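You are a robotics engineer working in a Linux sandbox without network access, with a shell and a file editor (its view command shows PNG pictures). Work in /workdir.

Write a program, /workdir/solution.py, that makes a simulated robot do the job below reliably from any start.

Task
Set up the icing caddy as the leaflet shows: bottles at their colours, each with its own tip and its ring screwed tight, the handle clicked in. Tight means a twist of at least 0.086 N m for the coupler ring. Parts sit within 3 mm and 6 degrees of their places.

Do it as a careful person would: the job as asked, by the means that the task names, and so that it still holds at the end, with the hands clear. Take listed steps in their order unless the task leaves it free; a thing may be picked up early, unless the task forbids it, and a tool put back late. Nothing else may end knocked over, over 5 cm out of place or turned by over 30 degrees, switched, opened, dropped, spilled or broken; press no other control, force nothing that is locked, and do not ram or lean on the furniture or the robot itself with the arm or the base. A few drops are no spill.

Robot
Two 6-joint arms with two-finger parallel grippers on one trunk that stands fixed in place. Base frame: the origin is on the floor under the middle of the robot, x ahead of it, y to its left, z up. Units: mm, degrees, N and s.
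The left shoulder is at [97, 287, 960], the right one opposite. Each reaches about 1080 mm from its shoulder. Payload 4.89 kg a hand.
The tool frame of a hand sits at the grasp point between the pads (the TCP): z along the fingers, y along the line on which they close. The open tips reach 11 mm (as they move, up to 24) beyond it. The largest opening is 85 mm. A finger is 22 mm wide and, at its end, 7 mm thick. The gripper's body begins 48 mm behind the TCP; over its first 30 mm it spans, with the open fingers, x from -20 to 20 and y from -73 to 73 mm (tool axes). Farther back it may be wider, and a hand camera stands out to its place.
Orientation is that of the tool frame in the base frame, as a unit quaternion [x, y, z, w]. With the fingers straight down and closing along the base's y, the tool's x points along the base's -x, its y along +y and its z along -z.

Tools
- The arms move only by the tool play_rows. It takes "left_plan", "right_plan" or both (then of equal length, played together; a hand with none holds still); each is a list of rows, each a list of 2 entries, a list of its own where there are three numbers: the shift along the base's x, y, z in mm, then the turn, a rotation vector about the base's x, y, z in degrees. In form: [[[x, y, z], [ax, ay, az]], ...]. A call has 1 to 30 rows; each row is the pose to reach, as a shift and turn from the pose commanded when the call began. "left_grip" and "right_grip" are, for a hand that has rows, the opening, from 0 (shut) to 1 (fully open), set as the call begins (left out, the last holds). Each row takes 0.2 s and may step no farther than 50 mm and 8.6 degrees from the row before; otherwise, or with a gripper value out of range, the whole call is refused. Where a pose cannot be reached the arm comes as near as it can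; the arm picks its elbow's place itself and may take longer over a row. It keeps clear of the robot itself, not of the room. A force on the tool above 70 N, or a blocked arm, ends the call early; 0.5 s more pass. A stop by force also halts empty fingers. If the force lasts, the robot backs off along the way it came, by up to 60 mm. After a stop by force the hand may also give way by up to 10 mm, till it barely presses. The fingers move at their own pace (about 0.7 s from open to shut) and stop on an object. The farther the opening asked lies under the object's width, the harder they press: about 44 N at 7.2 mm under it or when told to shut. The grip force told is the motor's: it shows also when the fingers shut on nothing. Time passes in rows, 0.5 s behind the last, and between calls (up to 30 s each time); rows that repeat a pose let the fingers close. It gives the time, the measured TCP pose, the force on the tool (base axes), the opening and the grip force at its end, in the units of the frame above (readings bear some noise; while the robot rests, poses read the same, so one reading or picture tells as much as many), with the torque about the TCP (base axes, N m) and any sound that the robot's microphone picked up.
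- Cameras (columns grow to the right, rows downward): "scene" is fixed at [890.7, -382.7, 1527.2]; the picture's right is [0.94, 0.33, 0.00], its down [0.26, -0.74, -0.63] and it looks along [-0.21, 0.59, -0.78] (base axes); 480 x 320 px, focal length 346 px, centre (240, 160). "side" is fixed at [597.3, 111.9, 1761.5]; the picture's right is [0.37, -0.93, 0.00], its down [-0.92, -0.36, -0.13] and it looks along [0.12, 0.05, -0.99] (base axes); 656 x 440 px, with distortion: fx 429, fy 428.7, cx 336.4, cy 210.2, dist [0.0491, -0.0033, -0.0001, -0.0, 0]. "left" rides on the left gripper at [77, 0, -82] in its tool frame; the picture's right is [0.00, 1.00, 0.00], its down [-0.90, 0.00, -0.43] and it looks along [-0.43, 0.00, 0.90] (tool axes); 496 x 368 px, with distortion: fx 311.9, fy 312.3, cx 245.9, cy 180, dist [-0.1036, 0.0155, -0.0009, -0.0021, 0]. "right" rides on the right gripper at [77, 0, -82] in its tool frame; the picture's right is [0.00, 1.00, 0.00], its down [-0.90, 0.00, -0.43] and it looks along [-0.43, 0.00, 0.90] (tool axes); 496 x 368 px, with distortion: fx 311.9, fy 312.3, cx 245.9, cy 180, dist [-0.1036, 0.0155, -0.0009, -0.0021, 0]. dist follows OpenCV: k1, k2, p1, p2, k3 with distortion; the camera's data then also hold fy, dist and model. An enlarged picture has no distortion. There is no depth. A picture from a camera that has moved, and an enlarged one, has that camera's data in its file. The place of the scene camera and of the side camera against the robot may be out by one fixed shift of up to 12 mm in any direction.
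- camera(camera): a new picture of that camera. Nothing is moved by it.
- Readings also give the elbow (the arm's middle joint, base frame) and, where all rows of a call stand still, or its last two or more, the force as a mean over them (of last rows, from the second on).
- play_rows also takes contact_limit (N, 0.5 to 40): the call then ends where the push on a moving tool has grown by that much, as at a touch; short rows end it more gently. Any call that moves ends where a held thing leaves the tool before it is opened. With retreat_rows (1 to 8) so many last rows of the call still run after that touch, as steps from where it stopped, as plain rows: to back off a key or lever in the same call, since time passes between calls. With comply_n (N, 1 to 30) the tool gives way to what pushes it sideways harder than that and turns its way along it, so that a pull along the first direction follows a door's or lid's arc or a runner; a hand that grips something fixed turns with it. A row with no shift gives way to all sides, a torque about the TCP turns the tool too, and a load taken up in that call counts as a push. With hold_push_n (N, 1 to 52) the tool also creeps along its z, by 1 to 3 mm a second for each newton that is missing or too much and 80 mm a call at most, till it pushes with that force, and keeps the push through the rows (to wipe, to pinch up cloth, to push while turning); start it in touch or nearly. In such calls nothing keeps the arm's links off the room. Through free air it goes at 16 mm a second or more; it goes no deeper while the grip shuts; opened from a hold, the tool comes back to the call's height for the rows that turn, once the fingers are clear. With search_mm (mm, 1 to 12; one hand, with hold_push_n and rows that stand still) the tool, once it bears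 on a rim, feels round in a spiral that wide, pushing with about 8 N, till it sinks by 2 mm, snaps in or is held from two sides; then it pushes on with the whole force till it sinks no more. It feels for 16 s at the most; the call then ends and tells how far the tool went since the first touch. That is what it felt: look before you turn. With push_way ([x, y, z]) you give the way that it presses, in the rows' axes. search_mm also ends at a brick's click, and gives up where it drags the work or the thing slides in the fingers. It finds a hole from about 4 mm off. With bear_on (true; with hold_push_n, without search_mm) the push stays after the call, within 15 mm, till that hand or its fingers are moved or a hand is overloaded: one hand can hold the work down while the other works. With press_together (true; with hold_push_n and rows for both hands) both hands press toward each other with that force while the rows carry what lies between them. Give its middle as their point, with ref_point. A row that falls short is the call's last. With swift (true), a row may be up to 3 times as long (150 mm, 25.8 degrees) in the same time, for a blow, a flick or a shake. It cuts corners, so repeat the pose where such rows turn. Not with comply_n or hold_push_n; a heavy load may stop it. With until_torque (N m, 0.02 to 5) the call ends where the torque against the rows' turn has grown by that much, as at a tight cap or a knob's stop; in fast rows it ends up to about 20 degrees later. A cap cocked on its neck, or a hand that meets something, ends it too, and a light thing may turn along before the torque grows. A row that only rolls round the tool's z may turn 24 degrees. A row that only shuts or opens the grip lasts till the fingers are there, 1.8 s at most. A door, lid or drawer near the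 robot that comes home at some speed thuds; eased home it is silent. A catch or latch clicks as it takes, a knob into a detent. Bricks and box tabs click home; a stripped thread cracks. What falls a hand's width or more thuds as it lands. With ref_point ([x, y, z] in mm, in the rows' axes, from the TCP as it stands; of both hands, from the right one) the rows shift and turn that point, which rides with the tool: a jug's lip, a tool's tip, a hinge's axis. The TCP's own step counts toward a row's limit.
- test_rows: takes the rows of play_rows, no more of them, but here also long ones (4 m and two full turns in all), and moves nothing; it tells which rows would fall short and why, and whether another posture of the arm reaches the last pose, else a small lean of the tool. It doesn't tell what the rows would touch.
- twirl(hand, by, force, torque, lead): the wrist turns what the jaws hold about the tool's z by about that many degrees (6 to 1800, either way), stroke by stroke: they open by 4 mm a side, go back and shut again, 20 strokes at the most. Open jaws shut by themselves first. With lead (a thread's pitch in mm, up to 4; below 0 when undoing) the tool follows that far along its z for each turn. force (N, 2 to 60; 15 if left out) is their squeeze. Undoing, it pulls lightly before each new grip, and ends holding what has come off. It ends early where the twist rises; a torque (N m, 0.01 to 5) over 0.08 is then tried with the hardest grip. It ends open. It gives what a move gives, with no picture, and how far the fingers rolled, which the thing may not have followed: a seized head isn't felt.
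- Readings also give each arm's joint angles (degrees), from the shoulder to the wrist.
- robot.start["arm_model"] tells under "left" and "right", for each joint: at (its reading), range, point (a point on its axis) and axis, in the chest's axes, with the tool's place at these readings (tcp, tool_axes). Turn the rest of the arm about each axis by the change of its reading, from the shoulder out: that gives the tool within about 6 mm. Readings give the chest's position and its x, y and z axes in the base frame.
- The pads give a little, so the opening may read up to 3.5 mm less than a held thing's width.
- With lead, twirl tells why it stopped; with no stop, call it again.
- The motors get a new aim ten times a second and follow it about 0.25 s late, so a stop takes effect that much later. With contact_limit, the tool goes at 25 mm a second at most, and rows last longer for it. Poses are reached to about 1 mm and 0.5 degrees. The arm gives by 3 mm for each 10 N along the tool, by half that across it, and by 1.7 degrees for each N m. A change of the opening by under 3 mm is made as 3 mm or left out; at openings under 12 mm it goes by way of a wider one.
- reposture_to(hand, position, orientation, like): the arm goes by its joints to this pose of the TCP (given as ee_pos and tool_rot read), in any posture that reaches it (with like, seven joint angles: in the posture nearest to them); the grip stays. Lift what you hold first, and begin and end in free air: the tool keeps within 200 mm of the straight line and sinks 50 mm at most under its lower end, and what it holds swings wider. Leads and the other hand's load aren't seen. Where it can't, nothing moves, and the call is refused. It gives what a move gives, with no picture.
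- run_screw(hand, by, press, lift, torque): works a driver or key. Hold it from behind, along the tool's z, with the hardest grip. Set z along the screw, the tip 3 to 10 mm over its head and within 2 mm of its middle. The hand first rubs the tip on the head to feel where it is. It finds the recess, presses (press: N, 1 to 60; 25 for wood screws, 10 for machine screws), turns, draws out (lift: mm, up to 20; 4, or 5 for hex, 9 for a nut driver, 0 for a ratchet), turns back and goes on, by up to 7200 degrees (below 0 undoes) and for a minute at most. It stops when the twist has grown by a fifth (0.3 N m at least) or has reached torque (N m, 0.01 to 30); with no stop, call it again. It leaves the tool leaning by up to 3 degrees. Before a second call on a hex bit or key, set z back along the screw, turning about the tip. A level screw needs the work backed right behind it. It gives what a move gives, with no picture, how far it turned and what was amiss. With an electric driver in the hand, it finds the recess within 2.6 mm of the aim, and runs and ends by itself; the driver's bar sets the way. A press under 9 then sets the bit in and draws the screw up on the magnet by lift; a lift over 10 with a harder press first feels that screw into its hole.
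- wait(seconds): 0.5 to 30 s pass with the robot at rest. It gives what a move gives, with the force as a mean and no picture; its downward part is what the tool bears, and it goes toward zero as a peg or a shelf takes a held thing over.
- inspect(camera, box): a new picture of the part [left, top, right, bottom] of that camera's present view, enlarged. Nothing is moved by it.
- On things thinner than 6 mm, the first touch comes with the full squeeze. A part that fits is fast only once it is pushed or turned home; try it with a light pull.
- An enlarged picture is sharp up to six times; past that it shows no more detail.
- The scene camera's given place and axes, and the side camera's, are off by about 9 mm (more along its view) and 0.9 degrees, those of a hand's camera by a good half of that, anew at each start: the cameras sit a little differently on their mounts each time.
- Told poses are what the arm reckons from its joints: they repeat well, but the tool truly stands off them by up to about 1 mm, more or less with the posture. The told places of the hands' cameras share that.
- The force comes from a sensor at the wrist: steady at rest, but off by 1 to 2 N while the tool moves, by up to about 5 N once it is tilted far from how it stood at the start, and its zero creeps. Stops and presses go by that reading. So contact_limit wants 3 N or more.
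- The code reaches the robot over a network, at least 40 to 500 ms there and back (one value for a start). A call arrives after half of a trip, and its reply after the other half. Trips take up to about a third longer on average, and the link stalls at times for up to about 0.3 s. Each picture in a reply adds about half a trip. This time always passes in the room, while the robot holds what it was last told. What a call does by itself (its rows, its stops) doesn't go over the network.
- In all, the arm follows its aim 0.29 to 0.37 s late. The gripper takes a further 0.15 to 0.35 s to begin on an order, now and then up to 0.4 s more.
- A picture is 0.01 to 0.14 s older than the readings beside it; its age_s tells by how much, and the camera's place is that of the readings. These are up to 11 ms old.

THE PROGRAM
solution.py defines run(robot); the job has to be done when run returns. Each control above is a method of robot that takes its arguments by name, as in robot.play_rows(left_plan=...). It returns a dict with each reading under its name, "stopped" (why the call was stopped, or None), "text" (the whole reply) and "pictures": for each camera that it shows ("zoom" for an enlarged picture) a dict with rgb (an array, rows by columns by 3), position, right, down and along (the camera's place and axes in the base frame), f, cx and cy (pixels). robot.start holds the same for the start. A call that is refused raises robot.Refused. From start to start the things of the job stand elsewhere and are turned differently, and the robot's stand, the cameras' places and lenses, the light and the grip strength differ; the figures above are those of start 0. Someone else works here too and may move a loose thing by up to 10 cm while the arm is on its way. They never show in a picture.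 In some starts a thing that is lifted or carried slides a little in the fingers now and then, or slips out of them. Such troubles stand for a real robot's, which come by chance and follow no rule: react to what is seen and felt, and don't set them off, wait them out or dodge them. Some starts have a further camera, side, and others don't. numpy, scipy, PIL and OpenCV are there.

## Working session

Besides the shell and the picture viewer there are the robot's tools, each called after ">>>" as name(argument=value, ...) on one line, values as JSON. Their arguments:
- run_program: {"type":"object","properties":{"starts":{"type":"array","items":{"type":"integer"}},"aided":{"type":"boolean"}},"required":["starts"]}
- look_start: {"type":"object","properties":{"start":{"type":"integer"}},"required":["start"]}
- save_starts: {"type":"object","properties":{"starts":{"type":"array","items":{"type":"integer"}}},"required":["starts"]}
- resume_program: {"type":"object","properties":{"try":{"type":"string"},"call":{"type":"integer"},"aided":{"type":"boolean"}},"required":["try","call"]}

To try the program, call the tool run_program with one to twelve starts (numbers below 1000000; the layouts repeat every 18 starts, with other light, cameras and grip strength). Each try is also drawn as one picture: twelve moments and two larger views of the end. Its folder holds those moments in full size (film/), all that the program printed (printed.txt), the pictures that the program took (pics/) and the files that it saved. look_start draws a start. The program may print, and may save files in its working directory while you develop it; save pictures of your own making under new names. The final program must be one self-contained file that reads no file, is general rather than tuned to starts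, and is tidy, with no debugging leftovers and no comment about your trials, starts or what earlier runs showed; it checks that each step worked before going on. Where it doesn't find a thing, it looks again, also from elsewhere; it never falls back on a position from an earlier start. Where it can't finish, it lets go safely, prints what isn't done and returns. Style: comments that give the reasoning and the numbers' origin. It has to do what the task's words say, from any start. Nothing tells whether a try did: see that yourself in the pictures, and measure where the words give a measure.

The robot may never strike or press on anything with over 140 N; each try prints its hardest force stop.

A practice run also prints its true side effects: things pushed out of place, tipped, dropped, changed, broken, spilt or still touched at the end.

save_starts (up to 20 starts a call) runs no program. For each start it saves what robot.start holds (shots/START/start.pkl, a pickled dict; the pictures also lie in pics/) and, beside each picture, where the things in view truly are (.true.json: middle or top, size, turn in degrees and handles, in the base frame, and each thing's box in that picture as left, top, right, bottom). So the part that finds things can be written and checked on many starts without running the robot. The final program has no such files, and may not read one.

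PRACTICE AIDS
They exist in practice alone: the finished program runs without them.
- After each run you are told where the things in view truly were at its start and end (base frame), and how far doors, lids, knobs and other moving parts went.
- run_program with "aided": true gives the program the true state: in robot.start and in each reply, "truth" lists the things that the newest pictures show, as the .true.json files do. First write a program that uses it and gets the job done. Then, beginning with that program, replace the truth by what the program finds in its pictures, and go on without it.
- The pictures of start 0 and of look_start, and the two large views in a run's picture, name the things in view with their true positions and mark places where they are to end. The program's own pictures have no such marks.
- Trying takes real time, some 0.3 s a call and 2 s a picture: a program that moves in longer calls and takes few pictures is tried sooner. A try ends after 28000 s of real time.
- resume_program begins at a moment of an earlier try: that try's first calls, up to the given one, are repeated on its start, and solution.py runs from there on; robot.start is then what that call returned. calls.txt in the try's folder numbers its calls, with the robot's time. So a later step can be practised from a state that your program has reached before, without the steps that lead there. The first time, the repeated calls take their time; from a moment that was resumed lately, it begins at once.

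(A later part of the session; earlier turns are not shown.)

>>> run_program(starts=[426,427,428,429,430,431])

```text
start 426: the program ran to its end; ended at 1141 s after 515 calls; force stops 0; side effects: none; picture: runs/037_start426/film.png
truly, at the start (base frame, mm): pink icing bottle middle [732.0, 408.0, 785.0], turned -79.0 degrees; silver icing tip middle [800.0, -28.0, 757.0], turned -102.0 degrees; green icing bottle middle [735.0, 322.0, 785.0], turned -57.0 degrees; gold icing tip middle [791.0, -135.0, 757.0], turned 160.0 degrees; blue icing bottle middle [954.0, 276.0, 785.0], turned -115.0 degrees; black icing tip middle [954.0, 146.0, 767.0], turned 129.0 degrees; coupler ring middle [693.0, 176.0, 748.0], turned 46.0 degrees; coupler ring middle [665.0, -35.0, 748.0], turned -131.0 degrees; coupler ring middle [712.0, -100.0, 748.0], turned 72.0 degrees; caddy handle middle [808.0, 490.0, 819.0], turned -1.0 degrees; glass storage jar middle [419.0, 661.0, 1030.0], turned 9.0 degrees; golden syrup bottle middle [278.0, 633.0, 1031.0], turned -1.0 degrees; tape spool middle [808.0, -372.0, 825.0], turned 155.0 degrees; empty core middle [808.0, -372.0, 824.0], turned 108.0 degrees; wide tape dispenser middle [776.0, -389.0, 797.0], turned -90.0 degrees; handle rest middle [808.0, 490.0, 757.0], turned -91.0 degrees
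truly, at the end (base frame, mm): pink icing bottle middle [836.0, 266.0, 797.0], turned 180.0 degrees; silver icing tip middle [836.0, 266.0, 851.0], turned -102.0 degrees; green icing bottle middle [836.0, 200.0, 797.0], turned -180.0 degrees; gold icing tip middle [836.0, 200.0, 851.0], turned 157.0 degrees; blue icing bottle middle [836.0, 134.0, 797.0], turned -90.0 degrees; black icing tip middle [836.0, 134.0, 851.0], turned 70.0 degrees; coupler ring middle [836.0, 134.0, 830.0], turned 33.0 degrees; coupler ring middle [836.0, 266.0, 830.0], turned -64.0 degrees; coupler ring middle [836.0, 200.0, 830.0], turned 158.0 degrees; caddy handle middle [836.0, 200.0, 836.0], turned -90.0 degrees; glass storage jar middle [419.0, 661.0, 1030.0], turned 9.0 degrees; golden syrup bottle middle [278.0, 633.0, 1031.0], turned -1.0 degrees
The ring on the blue bottle is tight, at 0.19 N m.
The ring on the pink bottle is tight, at 0.17 N m.
The ring on the green bottle is tight, at 0.17 N m.
The caddy is set up.

start 427: the program ran to its end; ended at 1463 s after 582 calls; force stops 0; side effects: none; picture: runs/037_start427/film.png
truly, at the start (base frame, mm): pink icing bottle middle [881.0, 376.0, 785.0], turned -118.0 degrees; silver icing tip middle [744.0, -32.0, 747.0], turned 102.0 degrees; green icing bottle middle [744.0, 343.0, 785.0], turned 118.0 degrees; gold icing tip middle [913.0, -75.0, 757.0], turned -100.0 degrees; blue icing bottle middle [922.0, 216.0, 785.0], turned -23.0 degrees; black icing tip middle [770.0, 39.0, 767.0], turned 66.0 degrees; coupler ring middle [705.0, 192.0, 748.0], turned 178.0 degrees; coupler ring middle [691.0, 18.0, 748.0], turned 64.0 degrees; coupler ring middle [673.0, -65.0, 748.0], turned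 3.0 degrees; caddy handle middle [842.0, 478.0, 819.0], turned 5.0 degrees; lid middle [419.0, 661.0, 1115.0], turned 9.0 degrees; second golden syrup bottle flip lid middle [278.0, 632.0, 1119.0], turned to -0.0 degrees (shut 0.0, open 150.0); nozzle stand middle [797.0, -26.0, 751.0], turned -85.0 degrees; tape spool middle [808.0, -372.0, 825.0], turned 155.0 degrees; empty core middle [808.0, -372.0, 824.0], turned 108.0 degrees; wide tape dispenser middle [776.0, -389.0, 797.0], turned -90.0 degrees
truly, at the end (base frame, mm): pink icing bottle middle [836.0, 266.0, 797.0], turned -179.0 degrees; silver icing tip middle [836.0, 267.0, 851.0], turned -15.0 degrees; green icing bottle middle [836.0, 201.0, 797.0], turned 1.0 degrees; gold icing tip middle [836.0, 201.0, 851.0], turned -88.0 degrees; blue icing bottle middle [836.0, 134.0, 797.0], turned 1.0 degrees; black icing tip middle [836.0, 135.0, 851.0], turned 67.0 degrees; coupler ring middle [836.0, 134.0, 830.0], turned 142.0 degrees; coupler ring middle [836.0, 201.0, 830.0], turned -1.0 degrees; coupler ring middle [836.0, 266.0, 830.0], turned 87.0 degrees; caddy handle middle [836.0, 201.0, 836.0], turned -90.0 degrees; lid middle [419.0, 661.0, 1115.0], turned 9.0 degrees; glass storage jar middle [419.0, 661.0, 1030.0], turned 9.0 degrees; second golden syrup bottle flip lid middle [278.0, 632.0, 1119.0], turned to -0.0 degrees (shut 0.0, open 150.0); golden syrup bottle middle [278.0, 633.0, 1031.0], turned -1.0 degrees
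truly, parts that move: second golden syrup bottle flip lid turns from 0 (shut) to 150 (open) degrees: -0 at the start, -0 to -0 on the way, -0 at the end
The ring on the blue bottle is tight, at 0.17 N m.
The ring on the pink bottle is tight, at 0.17 N m.
The ring on the green bottle is tight, at 0.17 N m.
The caddy is set up.

start 428: the program ran to its end; ended at 1195 s after 494 calls; force stops 0; side effects: none; picture: runs/037_start428/film.png
truly, at the start (base frame, mm): pink icing bottle middle [748.0, 376.0, 785.0], turned -147.0 degrees; silver icing tip middle [757.0, -77.0, 757.0], turned 9.0 degrees; green icing bottle middle [671.0, 295.0, 785.0], turned 117.0 degrees; gold icing tip middle [815.0, -162.0, 757.0], turned -180.0 degrees; blue icing bottle middle [835.0, 383.0, 785.0], turned -54.0 degrees; black icing tip middle [914.0, 92.0, 757.0], turned -141.0 degrees; coupler ring middle [681.0, 92.0, 748.0], turned -62.0 degrees; coupler ring middle [654.0, -80.0, 748.0], turned 91.0 degrees; coupler ring middle [671.0, 19.0, 748.0], turned 128.0 degrees; caddy handle middle [835.0, 487.0, 819.0], turned -4.0 degrees; glass storage jar middle [419.0, 661.0, 1030.0], turned 9.0 degrees; golden syrup bottle middle [278.0, 633.0, 1031.0], turned -1.0 degrees; nozzle stand middle [856.0, -25.0, 751.0], turned -90.0 degrees
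truly, at the end (base frame, mm): pink icing bottle middle [835.0, 266.0, 797.0], turned -179.0 degrees; silver icing tip middle [835.0, 266.0, 851.0], turned 28.0 degrees; green icing bottle middle [836.0, 200.0, 797.0], turned 0.0 degrees; gold icing tip middle [835.0, 200.0, 851.0], turned -152.0 degrees; blue icing bottle middle [835.0, 134.0, 797.0], turned -89.0 degrees; black icing tip middle [835.0, 134.0, 851.0], turned -172.0 degrees; coupler ring middle [835.0, 266.0, 830.0], turned -98.0 degrees; coupler ring middle [836.0, 200.0, 830.0], turned 53.0 degrees; coupler ring middle [835.0, 134.0, 830.0], turned 108.0 degrees; caddy handle middle [835.0, 200.0, 836.0], turned -90.0 degrees; glass storage jar middle [419.0, 661.0, 1030.0], turned 9.0 degrees; golden syrup bottle middle [278.0, 633.0, 1031.0], turned -1.0 degrees
The ring on the blue bottle is tight, at 0.16 N m.
The ring on the pink bottle is tight, at 0.19 N m.
The ring on the green bottle is tight, at 0.19 N m.
The caddy is set up.

start 429: the program ran to its end; ended at 1299 s after 593 calls; force stops 0; side effects: none; picture: runs/037_start429/film.png
truly, at the start (base frame, mm): pink icing bottle middle [774.0, 479.0, 785.0], turned -96.0 degrees; silver icing tip middle [937.0, 223.0, 757.0], turned -94.0 degrees; green icing bottle middle [696.0, 327.0, 785.0], turned -7.0 degrees; gold icing tip middle [781.0, -61.0, 757.0], turned 124.0 degrees; blue icing bottle middle [929.0, 357.0, 785.0], turned -127.0 degrees; black icing tip middle [856.0, 125.0, 767.0], turned -90.0 degrees; coupler ring middle [742.0, 241.0, 748.0], turned -121.0 degrees; coupler ring middle [658.0, 204.0, 748.0], turned 137.0 degrees; coupler ring middle [684.0, 39.0, 748.0], turned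 -42.0 degrees; caddy handle middle [777.0, 568.0, 819.0], turned 1.0 degrees; glass storage jar middle [419.0, 761.0, 1030.0], turned 9.0 degrees; empty core middle [808.0, -272.0, 824.0], turned 108.0 degrees; wide tape dispenser middle [776.0, -289.0, 797.0], turned -90.0 degrees
truly, at the end (base frame, mm): pink icing bottle middle [836.0, 366.0, 797.0], turned -179.0 degrees; silver icing tip middle [835.0, 366.0, 851.0], turned -124.0 degrees; green icing bottle middle [835.0, 300.0, 797.0], turned 90.0 degrees; gold icing tip middle [835.0, 300.0, 851.0], turned -132.0 degrees; blue icing bottle middle [835.0, 234.0, 797.0], turned -90.0 degrees; black icing tip middle [835.0, 234.0, 851.0], turned -135.0 degrees; coupler ring middle [836.0, 366.0, 830.0], turned -171.0 degrees; coupler ring middle [835.0, 234.0, 830.0], turned 101.0 degrees; coupler ring middle [835.0, 300.0, 830.0], turned -92.0 degrees; caddy handle middle [836.0, 300.0, 836.0], turned -90.0 degrees; glass storage jar middle [419.0, 761.0, 1030.0], turned 9.0 degrees; golden syrup bottle middle [278.0, 733.0, 1031.0], turned -1.0 degrees
Setback: the blue bottle slipped out of the fingers.
The ring on the blue bottle is tight, at 0.18 N m.
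Setback: the fingers didn't close on the pink ring.
The ring on the pink bottle is tight, at 0.16 N m.
The ring on the green bottle is tight, at 0.24 N m.
The caddy is set up.

start 430: the program ran to its end; ended at 1135 s after 542 calls; force stops 0; side effects: none; picture: runs/037_start430/film.png
truly, at the start (base frame, mm): pink icing bottle middle [808.0, 437.0, 785.0], turned -37.0 degrees; silver icing tip middle [846.0, 19.0, 757.0], turned -43.0 degrees; green icing bottle middle [741.0, 273.0, 785.0], turned -148.0 degrees; gold icing tip middle [827.0, -45.0, 757.0], turned 169.0 degrees; blue icing bottle middle [931.0, 426.0, 785.0], turned -50.0 degrees; black icing tip middle [756.0, 112.0, 757.0], turned -80.0 degrees; coupler ring middle [837.0, 77.0, 748.0], turned -117.0 degrees; coupler ring middle [719.0, 60.0, 748.0], turned -113.0 degrees; coupler ring middle [768.0, -16.0, 748.0], turned 25.0 degrees; caddy handle middle [914.0, 529.0, 819.0], turned -4.0 degrees; lid middle [469.0, 711.0, 1115.0], turned 9.0 degrees; glass storage jar middle [469.0, 711.0, 1030.0], turned 9.0 degrees; golden syrup bottle middle [328.0, 683.0, 1031.0], turned -1.0 degrees
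truly, at the end (base frame, mm): pink icing bottle middle [886.0, 316.0, 797.0], turned -89.0 degrees; silver icing tip middle [886.0, 315.0, 851.0], turned -25.0 degrees; green icing bottle middle [886.0, 250.0, 797.0], turned 90.0 degrees; gold icing tip middle [886.0, 250.0, 851.0], turned 148.0 degrees; blue icing bottle middle [886.0, 184.0, 797.0], turned -90.0 degrees; black icing tip middle [886.0, 184.0, 851.0], turned -97.0 degrees; coupler ring middle [886.0, 184.0, 830.0], turned 177.0 degrees; coupler ring middle [886.0, 250.0, 830.0], turned -167.0 degrees; coupler ring middle [886.0, 316.0, 830.0], turned 63.0 degrees; caddy handle middle [886.0, 250.0, 836.0], turned -90.0 degrees; lid middle [469.0, 711.0, 1115.0], turned 9.0 degrees; glass storage jar middle [469.0, 711.0, 1030.0], turned 9.0 degrees; golden syrup bottle middle [328.0, 683.0, 1031.0], turned -1.0 degrees
Setback: the silver tip isn't where it was.
The ring on the blue bottle is tight, at 0.18 N m.
The ring on the pink bottle is tight, at 0.17 N m.
The ring on the green bottle is tight, at 0.19 N m.
The caddy is set up.

start 431: the program ran to its end; ended at 1245 s after 573 calls; force stops 0; side effects: none; picture: runs/037_start431/film.png
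truly, at the start (base frame, mm): pink icing bottle middle [693.0, 478.0, 785.0], turned -83.0 degrees; silver icing tip middle [980.0, 50.0, 757.0], turned -171.0 degrees; green icing bottle middle [675.0, 399.0, 785.0], turned -17.0 degrees; gold icing tip middle [828.0, -42.0, 757.0], turned 170.0 degrees; blue icing bottle middle [928.0, 489.0, 785.0], turned -177.0 degrees; black icing tip middle [903.0, 91.0, 747.0], turned 130.0 degrees; coupler ring middle [656.0, 232.0, 748.0], turned -13.0 degrees; coupler ring middle [672.0, 131.0, 748.0], turned -57.0 degrees; coupler ring middle [682.0, 46.0, 748.0], turned 108.0 degrees; caddy handle middle [830.0, 570.0, 819.0], turned 1.0 degrees; glass storage jar middle [419.0, 761.0, 1030.0], turned 9.0 degrees; golden syrup bottle middle [278.0, 733.0, 1031.0], turned -1.0 degrees; lid middle [419.0, 761.0, 1115.0], turned 9.0 degrees; pink tape roll middle [706.0, -566.0, 752.0], turned -90.0 degrees; tape spool middle [808.0, -428.0, 825.0], turned 156.0 degrees; empty core middle [808.0, -428.0, 824.0], turned 108.0 degrees
truly, at the end (base frame, mm): pink icing bottle middle [835.0, 366.0, 797.0], turned -90.0 degrees; silver icing tip middle [835.0, 365.0, 851.0], turned -164.0 degrees; green icing bottle middle [835.0, 300.0, 797.0], turned 90.0 degrees; gold icing tip middle [835.0, 300.0, 851.0], turned -114.0 degrees; blue icing bottle middle [835.0, 233.0, 797.0], turned 90.0 degrees; black icing tip middle [835.0, 233.0, 851.0], turned 34.0 degrees; coupler ring middle [835.0, 300.0, 830.0], turned -80.0 degrees; coupler ring middle [835.0, 233.0, 830.0], turned -81.0 degrees; coupler ring middle [835.0, 366.0, 830.0], turned 147.0 degrees; caddy handle middle [835.0, 300.0, 836.0], turned -90.0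 degrees; glass storage jar middle [419.0, 761.0, 1030.0], turned 9.0 degrees; second golden syrup bottle flip lid middle [278.0, 732.0, 1119.0], turned to -0.0 degrees (shut 0.0, open 150.0); golden syrup bottle middle [278.0, 733.0, 1031.0], turned -1.0 degrees
truly, parts that move: second golden syrup bottle flip lid turns from 0 (shut) to 150 (open) degrees: -0 at the start, -0 to -0 on the way, -0 at the end
The ring on the blue bottle is tight, at 0.20 N m.
The ring on the pink bottle is tight, at 0.21 N m.
The ring on the green bottle is tight, at 0.16 N m.
The caddy is set up.
```

```bash
cd /workdir && sed -n 1845,1960p solution.py
```

```text
    def lower(self, arm, goal, entry, newtons):
        """Lowers the load, finely aimed from `entry` mm up, till it bears; returns how high it stayed."""
        tool = goal @ inverse(arm.load.pose)
        arm.go([shift(0, 0, HOVER - 10) @ tool], step=20)
        self.transfer.weight = arm.force[2]
        if not arm.feel(shift(0, 0, entry) @ tool, 8):
            arm.go([shift(0, 0, entry) @ tool], within=0.4)
            arm.feel(shift(0, 0, -6) @ tool, newtons, step=1.5)
        self.check_hold(arm)
        return arm.pose[2, 3] - tool[2, 3]

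    def insert(self, arm, goal, base, entry, newtons, slack):
        """Lowers the load into its place. After each miss it looks again, then also tries aside."""
        aside = 3.5 if arm.load.shape is HANDLE else 1.5  # the legs' ends are far from the fingers
        for offset in aside * np.array([0 * X, 0 * X, X, -X, Y, -Y]):
            goal = self.aim(arm, goal, base)
            if self.lower(arm, shift(offset) @ goal, entry, newtons) < slack:
                return goal
            self.measure_load(arm)  # a load that has sagged on the way down bears early, too
            if arm.held.pose[2, 3] - goal[2, 3] < slack:
                return goal
            arm.go([shift(0, 0, 20) @ arm.pose], step=8)
        raise Setback(f"the {arm.load.name} didn't go into its place")

    def release(self, arm, pose):
        thing, arm.load = arm.load.at(pose), None
        self.bench.things[thing.name] = thing
        arm.grip(release_opening(self.transfer.grasp))
        arm.go([shift(0, 0, HOVER) @ arm.pose], step=12)

    def set_down(self, arm, goal):
        """Leaves the load on the bench, or the handle in its rest, whose holes alone tell where that is."""
        if arm.load.shape is HANDLE:
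            holes = self.bench.things["rest"].pose @ shift(0, 0, REST_FLOOR)
            goal = holes if holes[:3, 0] @ goal[:3, 0] > 0 else holes @ turn(Z, 180)
            goal = self.insert(arm, goal, "rest", 36, 6, 5)
        else:
            self.lower(arm, self.aim(arm, goal, None), 20, 4)
        self.release(arm, goal)

    def seat(self, arm, goal):
        """Puts the load into its place, lets go and looks whether it has stayed there."""
        name, shape = arm.load.name, arm.load.shape
        goal = self.insert(arm, goal, SEATS[name][0], *ENTRIES[shape])
        if shape is HANDLE:
            self.click_in(arm)
        self.bench.fitted.add(name)
        self.release(arm, goal)
        if self.bench.in_sight(arm, "caddy"):
            self.bench.refit(arm, "caddy")
        self.bench.refit(arm, name)

    def click_in(self, arm):
        """Pushes the handle home, tries it with a light pull and leaves it without strain.

        Push fits take up to 45 N, so the push ends at the click or at 55 N.
        """
        unloaded = self.transfer.weight
        for _ in range(2):
            for _ in range(20):  # the arm gives by 0.3 to 0.6 mm a newton, so a step adds 4 to 8 N
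                if arm.nudge(shift(0, 0, -2.5)) or arm.heard or arm.force[2] - unloaded > 55:
                    break
            depth = arm.pose[2, 3]
            # 4 N lift a loose handle, but not the caddy with its bottles (10 N).
            while arm.force[2] - unloaded > -4 and arm.pose[2, 3] < depth + 8:
                arm.nudge(shift(0, 0, np.clip(0.25 * (arm.force[2] - unloaded + 5), 0.8, 5)))
            if arm.force[2] - unloaded <= -4:
                arm.nudge(shift(0, 0, -2))
                return
        raise Setback("the handle didn't click in")

    # Screwing a ring on

    def screw(self, name):
        """Turns the ring down its thread, stroke by stroke, until it is tight."""
        arm, bench, bottle = self.left, self.bench, SEATS[name][0]
        before = bench.things[name]
        tool = bench.mid_stroke(arm, before, [name, bottle, tip_of(bottle)])
        bench.travel(arm, shift(0, 0, HOVER) @ tool, STROKE_OPENING)
        bench.refit(arm, "caddy", SWIVEL + RISE)
        ring = bench.refit(arm, name)
        tool, axis = shift(ring.middle - before.middle) @ tool, ring.pose[:3, 3]
        self.come_down(arm, tool, name)
        for stroke in range(11):  # the thread is two turns long, which is eight strokes
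            arm.go(self.arc(arm, tool, axis, STROKE / 2, 5.5), within=0.6)
            self.close_on(arm, ring, RING_WIDTH)
            idle, start = arm.torque[2], arm.pose
            # The stop takes 0.35 s to act, so the rows get short before the ring can be home.
            stopped = arm.play(self.arc(arm, tool, axis, -STROKE / 2, 5 if stroke < 7 else 2, THREAD_PITCH),
                               until_torque=0.06)
            twist = self.tighten(arm, axis, idle) if stopped else 0.0
            sunk = shift(0, 0, THREAD_PITCH * rotation_vector(arm.pose @ inverse(start))[2] / 360)
            tool, bench.things[name] = sunk @ tool, ring.at(sunk @ bench.things[name].pose)
            arm.grip(STROKE_OPENING)
            if twist > TIGHT_ENOUGH:
                break
        arm.go(self.arc(arm, tool, axis, 0, 5.5))
        arm.go([shift(0, 0, HOVER) @ arm.pose], step=12)
        # A ring that is cocked on its thread gets stiff too, but it stays high on the neck.
        home = bench.refit(arm, bottle).pose @ shift(0, 0, RING_HOME)
        bench.things[name] = ring.at(shift(0, 0, bench.things[name].pose[2, 3] - home[2, 3]) @ home)
        high = bench.refit(arm, name, RISE).pose[2, 3] - home[2, 3]
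        if twist <= TIGHT_ENOUGH or high > THREAD_PITCH:
            raise Setback(f"the {name} didn't screw down")
        self.tight.add(name)
        print(f"The ring on the {bottle} is tight, at {twist:.2f} N m.")

    def arc(self, arm, tool, axis, to, step, lead=0.0):
        """Poses round the upright axis, from the arm's present turn against `tool` to another."""
        now = rotation_vector(arm.pose @ inverse(tool))[2]
        return [shift(0, 0, lead * (angle - now) / 360) @ turn(Z, angle, axis) @ tool
                for angle in np.linspace(now, to, int(abs(to - now) / step) + 2)[1:]]

    def tighten(self, arm, axis, idle):
        """Goes on in small steps till the standing twist is enough, eases off and returns that twist."""
```

View /workdir/runs/037_start429/film.png

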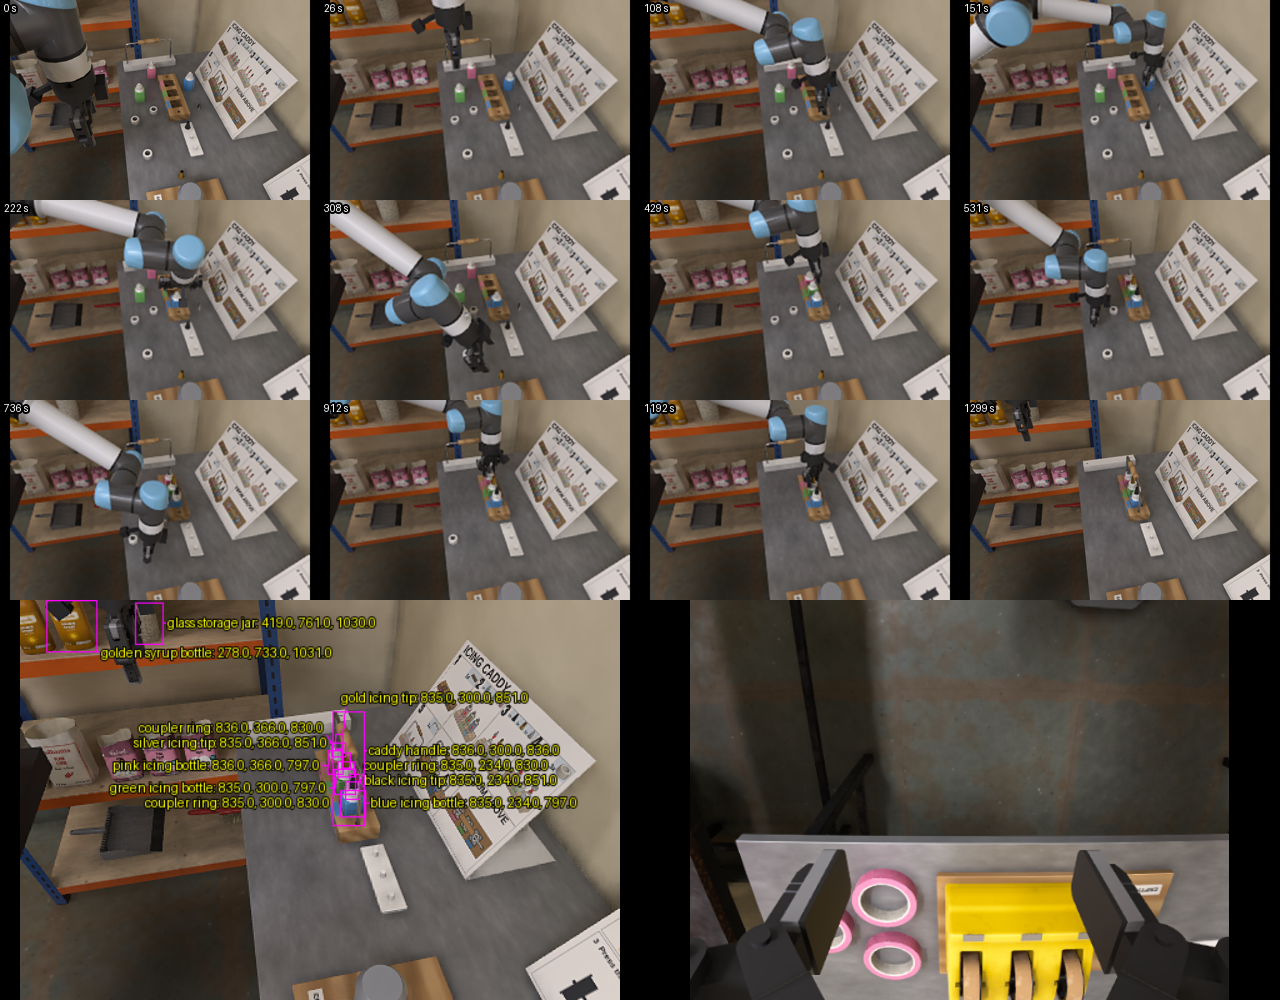

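View /workdir/runs/037_start427/film.png

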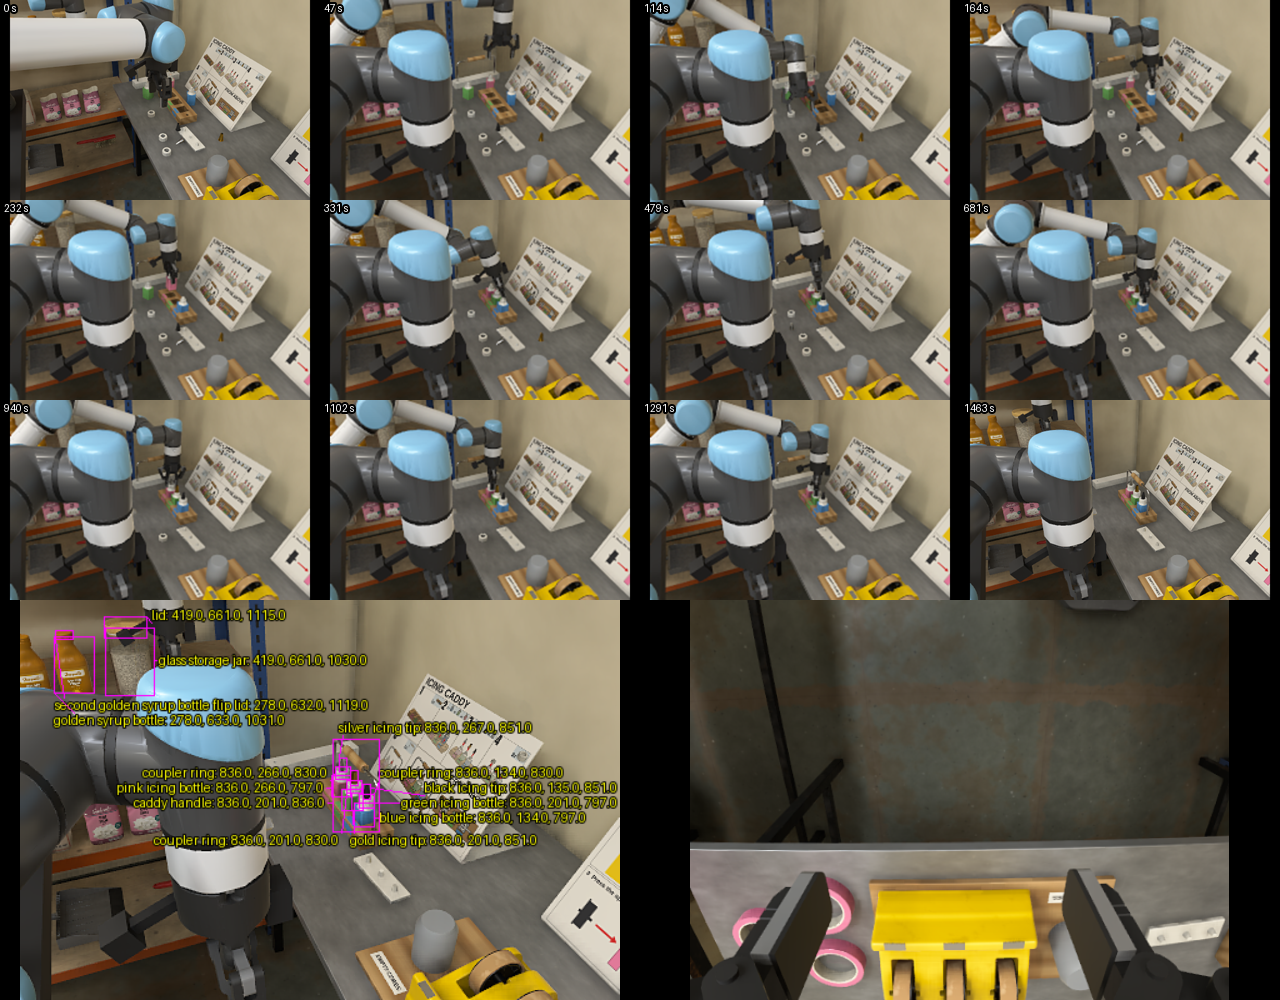

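>>> run_program(starts=[432,433,434,435,436,437])

```text
start 432: the program ran to its end; ended at 1163 s after 536 calls; force stops 0; side effects: none; picture: runs/038_start432/film.png
truly, at the start (base frame, mm): pink icing bottle middle [739.0, 322.0, 785.0], turned -54.0 degrees; silver icing tip middle [941.0, -16.0, 767.0], turned -35.0 degrees; green icing bottle middle [731.0, 402.0, 785.0], turned -45.0 degrees; gold icing tip middle [884.0, -117.0, 757.0], turned 41.0 degrees; blue icing bottle middle [954.0, 318.0, 785.0], turned -95.0 degrees; black icing tip middle [971.0, 83.0, 747.0], turned -106.0 degrees; coupler ring middle [672.0, -6.0, 748.0], turned -88.0 degrees; coupler ring middle [707.0, 48.0, 748.0], turned -90.0 degrees; coupler ring middle [704.0, -101.0, 748.0], turned 177.0 degrees; caddy handle middle [863.0, 487.0, 819.0], turned 1.0 degrees; glass storage jar middle [419.0, 661.0, 1030.0], turned 9.0 degrees; golden syrup bottle middle [278.0, 633.0, 1031.0], turned -1.0 degrees; tape spool middle [808.0, -372.0, 825.0], turned 155.0 degrees; empty core middle [808.0, -372.0, 824.0], turned 108.0 degrees
truly, at the end (base frame, mm): pink icing bottle middle [835.0, 265.0, 797.0], turned -89.0 degrees; silver icing tip middle [835.0, 265.0, 851.0], turned -51.0 degrees; green icing bottle middle [835.0, 199.0, 797.0], turned -90.0 degrees; gold icing tip middle [835.0, 199.0, 851.0], turned 86.0 degrees; blue icing bottle middle [835.0, 133.0, 797.0], turned -90.0 degrees; black icing tip middle [835.0, 133.0, 851.0], turned -59.0 degrees; coupler ring middle [835.0, 265.0, 830.0], turned -129.0 degrees; coupler ring middle [835.0, 199.0, 830.0], turned -36.0 degrees; coupler ring middle [835.0, 133.0, 830.0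], turned 171.0 degrees; caddy handle middle [835.0, 199.0, 836.0], turned -90.0 degrees; glass storage jar middle [419.0, 661.0, 1030.0], turned 9.0 degrees; golden syrup bottle middle [278.0, 633.0, 1031.0], turned -1.0 degrees
The ring on the blue bottle is tight, at 0.17 N m.
The ring on the pink bottle is tight, at 0.16 N m.
The ring on the green bottle is tight, at 0.17 N m.
The caddy is set up.

start 433: the program ran to its end; ended at 2658 s after 1023 calls; force stops 0; side effects: none; picture: runs/038_start433/film.png
truly, at the start (base frame, mm): pink icing bottle middle [846.0, 372.0, 785.0], turned 104.0 degrees; silver icing tip middle [973.0, 75.0, 757.0], turned 96.0 degrees; green icing bottle middle [747.0, 357.0, 785.0], turned -132.0 degrees; gold icing tip middle [1017.0, -40.0, 757.0], turned -146.0 degrees; blue icing bottle middle [946.0, 310.0, 785.0], turned 79.0 degrees; black icing tip middle [925.0, 161.0, 757.0], turned -38.0 degrees; coupler ring middle [785.0, 7.0, 748.0], turned -118.0 degrees; coupler ring middle [704.0, 29.0, 748.0], turned -10.0 degrees; coupler ring middle [667.0, -81.0, 748.0], turned -114.0 degrees; caddy handle middle [824.0, 447.0, 819.0], turned 2.0 degrees; glass storage jar middle [419.0, 661.0, 1030.0], turned 9.0 degrees; lid middle [419.0, 661.0, 1115.0], turned 9.0 degrees; handle rest middle [824.0, 447.0, 757.0], turned -88.0 degrees; nozzle stand middle [856.0, -25.0, 751.0], turned -90.0 degrees; icing caddy middle [836.0, 200.0, 760.0], turned -90.0 degrees
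truly, at the end (base frame, mm): pink icing bottle middle [836.0, 266.0, 797.0], turned 0.0 degrees; silver icing tip middle [836.0, 266.0, 851.0], turned 66.0 degrees; green icing bottle middle [836.0, 200.0, 797.0], turned -180.0 degrees; gold icing tip middle [988.0, -215.0, 748.0], turned 164.0 degrees; blue icing bottle middle [836.0, 133.0, 797.0], turned 90.0 degrees; black icing tip middle [836.0, 134.0, 851.0], turned 95.0 degrees; coupler ring middle [785.0, 7.0, 748.0], turned -118.0 degrees; coupler ring middle [704.0, 29.0, 748.0], turned -10.0 degrees; coupler ring middle [667.0, -81.0, 748.0], turned -114.0 degrees; caddy handle middle [824.0, 447.0, 819.0], turned 2.0 degrees; lid middle [419.0, 661.0, 1115.0], turned 9.0 degrees; glass storage jar middle [419.0, 661.0, 1030.0], turned 9.0 degrees
Setback: the left arm was stopped: stopped in row 8 (left hand): the held thing left the tool; the commanded pose is now the measured one.
Setback: the right arm was stopped: stopped in row 8 (right hand): the held thing left the tool; the commanded pose is now the measured one.
Setback: no hand can get at the gold tip.
Setback: no hand can get at the gold tip.
Setback: no hand can get at the gold tip.
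Setback: no hand can get at the gold tip.
Setback: no hand can get at the gold tip.
Setback: no hand can get at the gold tip.
Setback: no hand can get at the gold tip.
Setback: no hand can get at the gold tip.
Setback: no hand can get at the gold tip.
Setback: no hand can get at the gold tip.
Setback: no hand can get at the gold tip.
Setback: no hand can get at the gold tip.
Setback: no hand can get at the gold tip.
Setback: no hand can get at the gold tip.
Setback: no hand can get at the gold tip.
Setback: no hand can get at the gold tip.
Setback: no hand can get at the gold tip.
Setback: no hand can get at the gold tip.
Setback: no hand can get at the gold tip.
Setback: no hand can get at the gold tip.
Setback: no hand can get at the gold tip.
Setback: no hand can get at the gold tip.
Not done: gold tip, blue ring, pink ring, green ring, handle.

start 434: the program ran to its end; ended at 1530 s after 674 calls; force stops 0; side effects: none; picture: runs/038_start434/film.png
truly, at the start (base frame, mm): pink icing bottle middle [766.0, 373.0, 785.0], turned -60.0 degrees; silver icing tip middle [728.0, 66.0, 757.0], turned -107.0 degrees; green icing bottle middle [788.0, 476.0, 785.0], turned -70.0 degrees; gold icing tip middle [982.0, -26.0, 748.0], turned 51.0 degrees; blue icing bottle middle [982.0, 451.0, 785.0], turned -63.0 degrees; black icing tip middle [945.0, 100.0, 767.0], turned 155.0 degrees; coupler ring middle [758.0, 248.0, 748.0], turned 155.0 degrees; coupler ring middle [754.0, 170.0, 748.0], turned 175.0 degrees; coupler ring middle [793.0, 3.0, 748.0], turned -142.0 degrees; caddy handle middle [867.0, 579.0, 819.0], turned -5.0 degrees; glass storage jar middle [469.0, 761.0, 1030.0], turned 9.0 degrees
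truly, at the end (base frame, mm): pink icing bottle middle [885.0, 365.0, 797.0], turned -90.0 degrees; silver icing tip middle [885.0, 365.0, 851.0], turned -93.0 degrees; green icing bottle middle [886.0, 300.0, 797.0], turned 0.0 degrees; gold icing tip middle [886.0, 300.0, 851.0], turned 90.0 degrees; blue icing bottle middle [886.0, 234.0, 797.0], turned -90.0 degrees; black icing tip middle [886.0, 234.0, 851.0], turned -173.0 degrees; coupler ring middle [886.0, 300.0, 830.0], turned -167.0 degrees; coupler ring middle [886.0, 234.0, 830.0], turned 139.0 degrees; coupler ring middle [885.0, 365.0, 830.0], turned -149.0 degrees; caddy handle middle [886.0, 300.0, 836.0], turned -90.0 degrees; golden syrup bottle middle [328.0, 733.0, 1031.0], turned -1.0 degrees; glass storage jar middle [469.0, 761.0, 1030.0], turned 9.0 degrees
Setback: the fingers didn't close on the silver tip.
Setback: the left arm was stopped: stopped in row 5 (left hand): the held thing left the tool; the commanded pose is now the measured one.
The ring on the blue bottle is tight, at 0.20 N m.
The ring on the pink bottle is tight, at 0.20 N m.
The ring on the green bottle is tight, at 0.18 N m.
The caddy is set up.

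start 435: the program ran to its end; ended at 1304 s after 588 calls; force stops 0; side effects: none; picture: runs/038_start435/film.png
truly, at the start (base frame, mm): pink icing bottle middle [825.0, 374.0, 785.0], turned -2.0 degrees; silver icing tip middle [987.0, -42.0, 767.0], turned -86.0 degrees; green icing bottle middle [823.0, 201.0, 785.0], turned -173.0 degrees; gold icing tip middle [921.0, -132.0, 757.0], turned -44.0 degrees; blue icing bottle middle [965.0, 385.0, 785.0], turned -48.0 degrees; black icing tip middle [983.0, 8.0, 767.0], turned -86.0 degrees; coupler ring middle [846.0, 73.0, 748.0], turned -100.0 degrees; coupler ring middle [882.0, -21.0, 748.0], turned -72.0 degrees; coupler ring middle [781.0, -80.0, 748.0], turned -165.0 degrees; caddy handle middle [966.0, 473.0, 819.0], turned 2.0 degrees; glass storage jar middle [519.0, 661.0, 1030.0], turned 9.0 degrees; golden syrup bottle middle [378.0, 633.0, 1031.0], turned -1.0 degrees
truly, at the end (base frame, mm): pink icing bottle middle [936.0, 266.0, 797.0], turned -90.0 degrees; silver icing tip middle [936.0, 266.0, 851.0], turned -54.0 degrees; green icing bottle middle [936.0, 200.0, 797.0], turned 91.0 degrees; gold icing tip middle [936.0, 200.0, 851.0], turned -30.0 degrees; blue icing bottle middle [936.0, 134.0, 797.0], turned -90.0 degrees; black icing tip middle [935.0, 133.0, 851.0], turned -56.0 degrees; coupler ring middle [936.0, 266.0, 830.0], turned -101.0 degrees; coupler ring middle [936.0, 134.0, 830.0], turned -46.0 degrees; coupler ring middle [936.0, 200.0, 830.0], turned -52.0 degrees; caddy handle middle [936.0, 200.0, 836.0], turned -90.0 degrees; golden syrup bottle middle [378.0, 633.0, 1031.0], turned -1.0 degrees; glass storage jar middle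 [519.0, 661.0, 1030.0], turned 9.0 degrees
The ring on the blue bottle is tight, at 0.16 N m.
The ring on the pink bottle is tight, at 0.16 N m.
Setback: the left arm was stopped: stopped in row 8 (left hand): the held thing left the tool; the commanded pose is now the measured one.
The ring on the green bottle is tight, at 0.16 N m.
The caddy is set up.

start 436: the program ran to its end; ended at 1162 s after 518 calls; force stops 0; side effects: none; picture: runs/038_start436/film.png
truly, at the start (base frame, mm): pink icing bottle middle [859.0, 442.0, 785.0], turned -115.0 degrees; silver icing tip middle [844.0, 25.0, 767.0], turned -93.0 degrees; green icing bottle middle [678.0, 342.0, 785.0], turned 125.0 degrees; gold icing tip middle [928.0, 12.0, 757.0], turned 25.0 degrees; blue icing bottle middle [1030.0, 441.0, 785.0], turned 154.0 degrees; black icing tip middle [908.0, 180.0, 757.0], turned 11.0 degrees; coupler ring middle [686.0, 122.0, 748.0], turned -82.0 degrees; coupler ring middle [742.0, 33.0, 748.0], turned 21.0 degrees; coupler ring middle [666.0, -23.0, 748.0], turned 56.0 degrees; caddy handle middle [809.0, 531.0, 819.0], turned 5.0 degrees; glass storage jar middle [419.0, 711.0, 1030.0], turned 9.0 degrees; lid middle [419.0, 711.0, 1115.0], turned 9.0 degrees; tape spool middle [808.0, -322.0, 825.0], turned 155.0 degrees; empty core middle [808.0, -322.0, 824.0], turned 108.0 degrees; nozzle stand middle [844.0, 25.0, 751.0], turned -93.0 degrees; golden syrup bottle middle [278.0, 683.0, 1031.0], turned -1.0 degrees
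truly, at the end (base frame, mm): pink icing bottle middle [835.0, 316.0, 797.0], turned -179.0 degrees; silver icing tip middle [835.0, 316.0, 851.0], turned -92.0 degrees; green icing bottle middle [835.0, 250.0, 797.0], turned 0.0 degrees; gold icing tip middle [835.0, 250.0, 851.0], turned 26.0 degrees; blue icing bottle middle [835.0, 184.0, 797.0], turned 91.0 degrees; black icing tip middle [835.0, 184.0, 851.0], turned -20.0 degrees; coupler ring middle [835.0, 184.0, 830.0], turned -120.0 degrees; coupler ring middle [835.0, 316.0, 830.0], turned -14.0 degrees; coupler ring middle [835.0, 250.0, 830.0], turned 141.0 degrees; caddy handle middle [835.0, 250.0, 836.0], turned -90.0 degrees; lid middle [419.0, 711.0, 1115.0], turned 9.0 degrees; glass storage jar middle [419.0, 711.0, 1030.0], turned 9.0 degrees; golden syrup bottle middle [278.0, 683.0, 1031.0], turned -1.0 degrees
The ring on the blue bottle is tight, at 0.20 N m.
The ring on the pink bottle is tight, at 0.17 N m.
The ring on the green bottle is tight, at 0.16 N m.
The caddy is set up.

start 437: the program ran to its end; ended at 1057 s after 488 calls; force stops 0; side effects: none; picture: runs/038_start437/film.png
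truly, at the start (base frame, mm): pink icing bottle middle [807.0, 484.0, 785.0], turned 42.0 degrees; silver icing tip middle [749.0, 48.0, 757.0], turned -153.0 degrees; green icing bottle middle [684.0, 376.0, 785.0], turned 145.0 degrees; gold icing tip middle [790.0, -43.0, 757.0], turned 152.0 degrees; blue icing bottle middle [894.0, 499.0, 785.0], turned -106.0 degrees; black icing tip middle [783.0, 103.0, 757.0], turned -53.0 degrees; coupler ring middle [741.0, 193.0, 748.0], turned 96.0 degrees; coupler ring middle [661.0, 166.0, 748.0], turned -53.0 degrees; coupler ring middle [736.0, -13.0, 748.0], turned 96.0 degrees; caddy handle middle [834.0, 584.0, 819.0], turned 5.0 degrees; glass storage jar middle [419.0, 761.0, 1030.0], turned 9.0 degrees; handle rest middle [834.0, 584.0, 757.0], turned -85.0 degrees; lid middle [419.0, 761.0, 1115.0], turned 9.0 degrees; icing caddy middle [836.0, 300.0, 760.0], turned -90.0 degrees; golden syrup bottle middle [278.0, 733.0, 1031.0], turned -1.0 degrees; second golden syrup bottle flip lid middle [278.0, 732.0, 1119.0], turned to -0.0 degrees (shut 0.0, open 150.0)
truly, at the end (base frame, mm): pink icing bottle middle [837.0, 366.0, 797.0], turned 0.0 degrees; silver icing tip middle [837.0, 366.0, 851.0], turned -119.0 degrees; green icing bottle middle [836.0, 300.0, 797.0], turned -90.0 degrees; gold icing tip middle [836.0, 300.0, 851.0], turned -147.0 degrees; blue icing bottle middle [836.0, 234.0, 797.0], turned -180.0 degrees; black icing tip middle [836.0, 234.0, 851.0], turned -69.0 degrees; coupler ring middle [837.0, 366.0, 830.0], turned 160.0 degrees; coupler ring middle [836.0, 234.0, 830.0], turned -90.0 degrees; coupler ring middle [836.0, 300.0, 830.0], turned 75.0 degrees; caddy handle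 middle [836.0, 300.0, 836.0], turned -90.0 degrees; lid middle [419.0, 761.0, 1115.0], turned 9.0 degrees; glass storage jar middle [419.0, 761.0, 1030.0], turned 9.0 degrees; second golden syrup bottle flip lid middle [278.0, 732.0, 1119.0], turned to -0.0 degrees (shut 0.0, open 150.0); golden syrup bottle middle [278.0, 733.0, 1031.0], turned -1.0 degrees
truly, parts that move: second golden syrup bottle flip lid turns from 0 (shut) to 150 (open) degrees: -0 at the start, -0 to -0 on the way, -0 at the end
The ring on the blue bottle is tight, at 0.22 N m.
The ring on the pink bottle is tight, at 0.17 N m.
The ring on the green bottle is tight, at 0.16 N m.
The caddy is set up.
```

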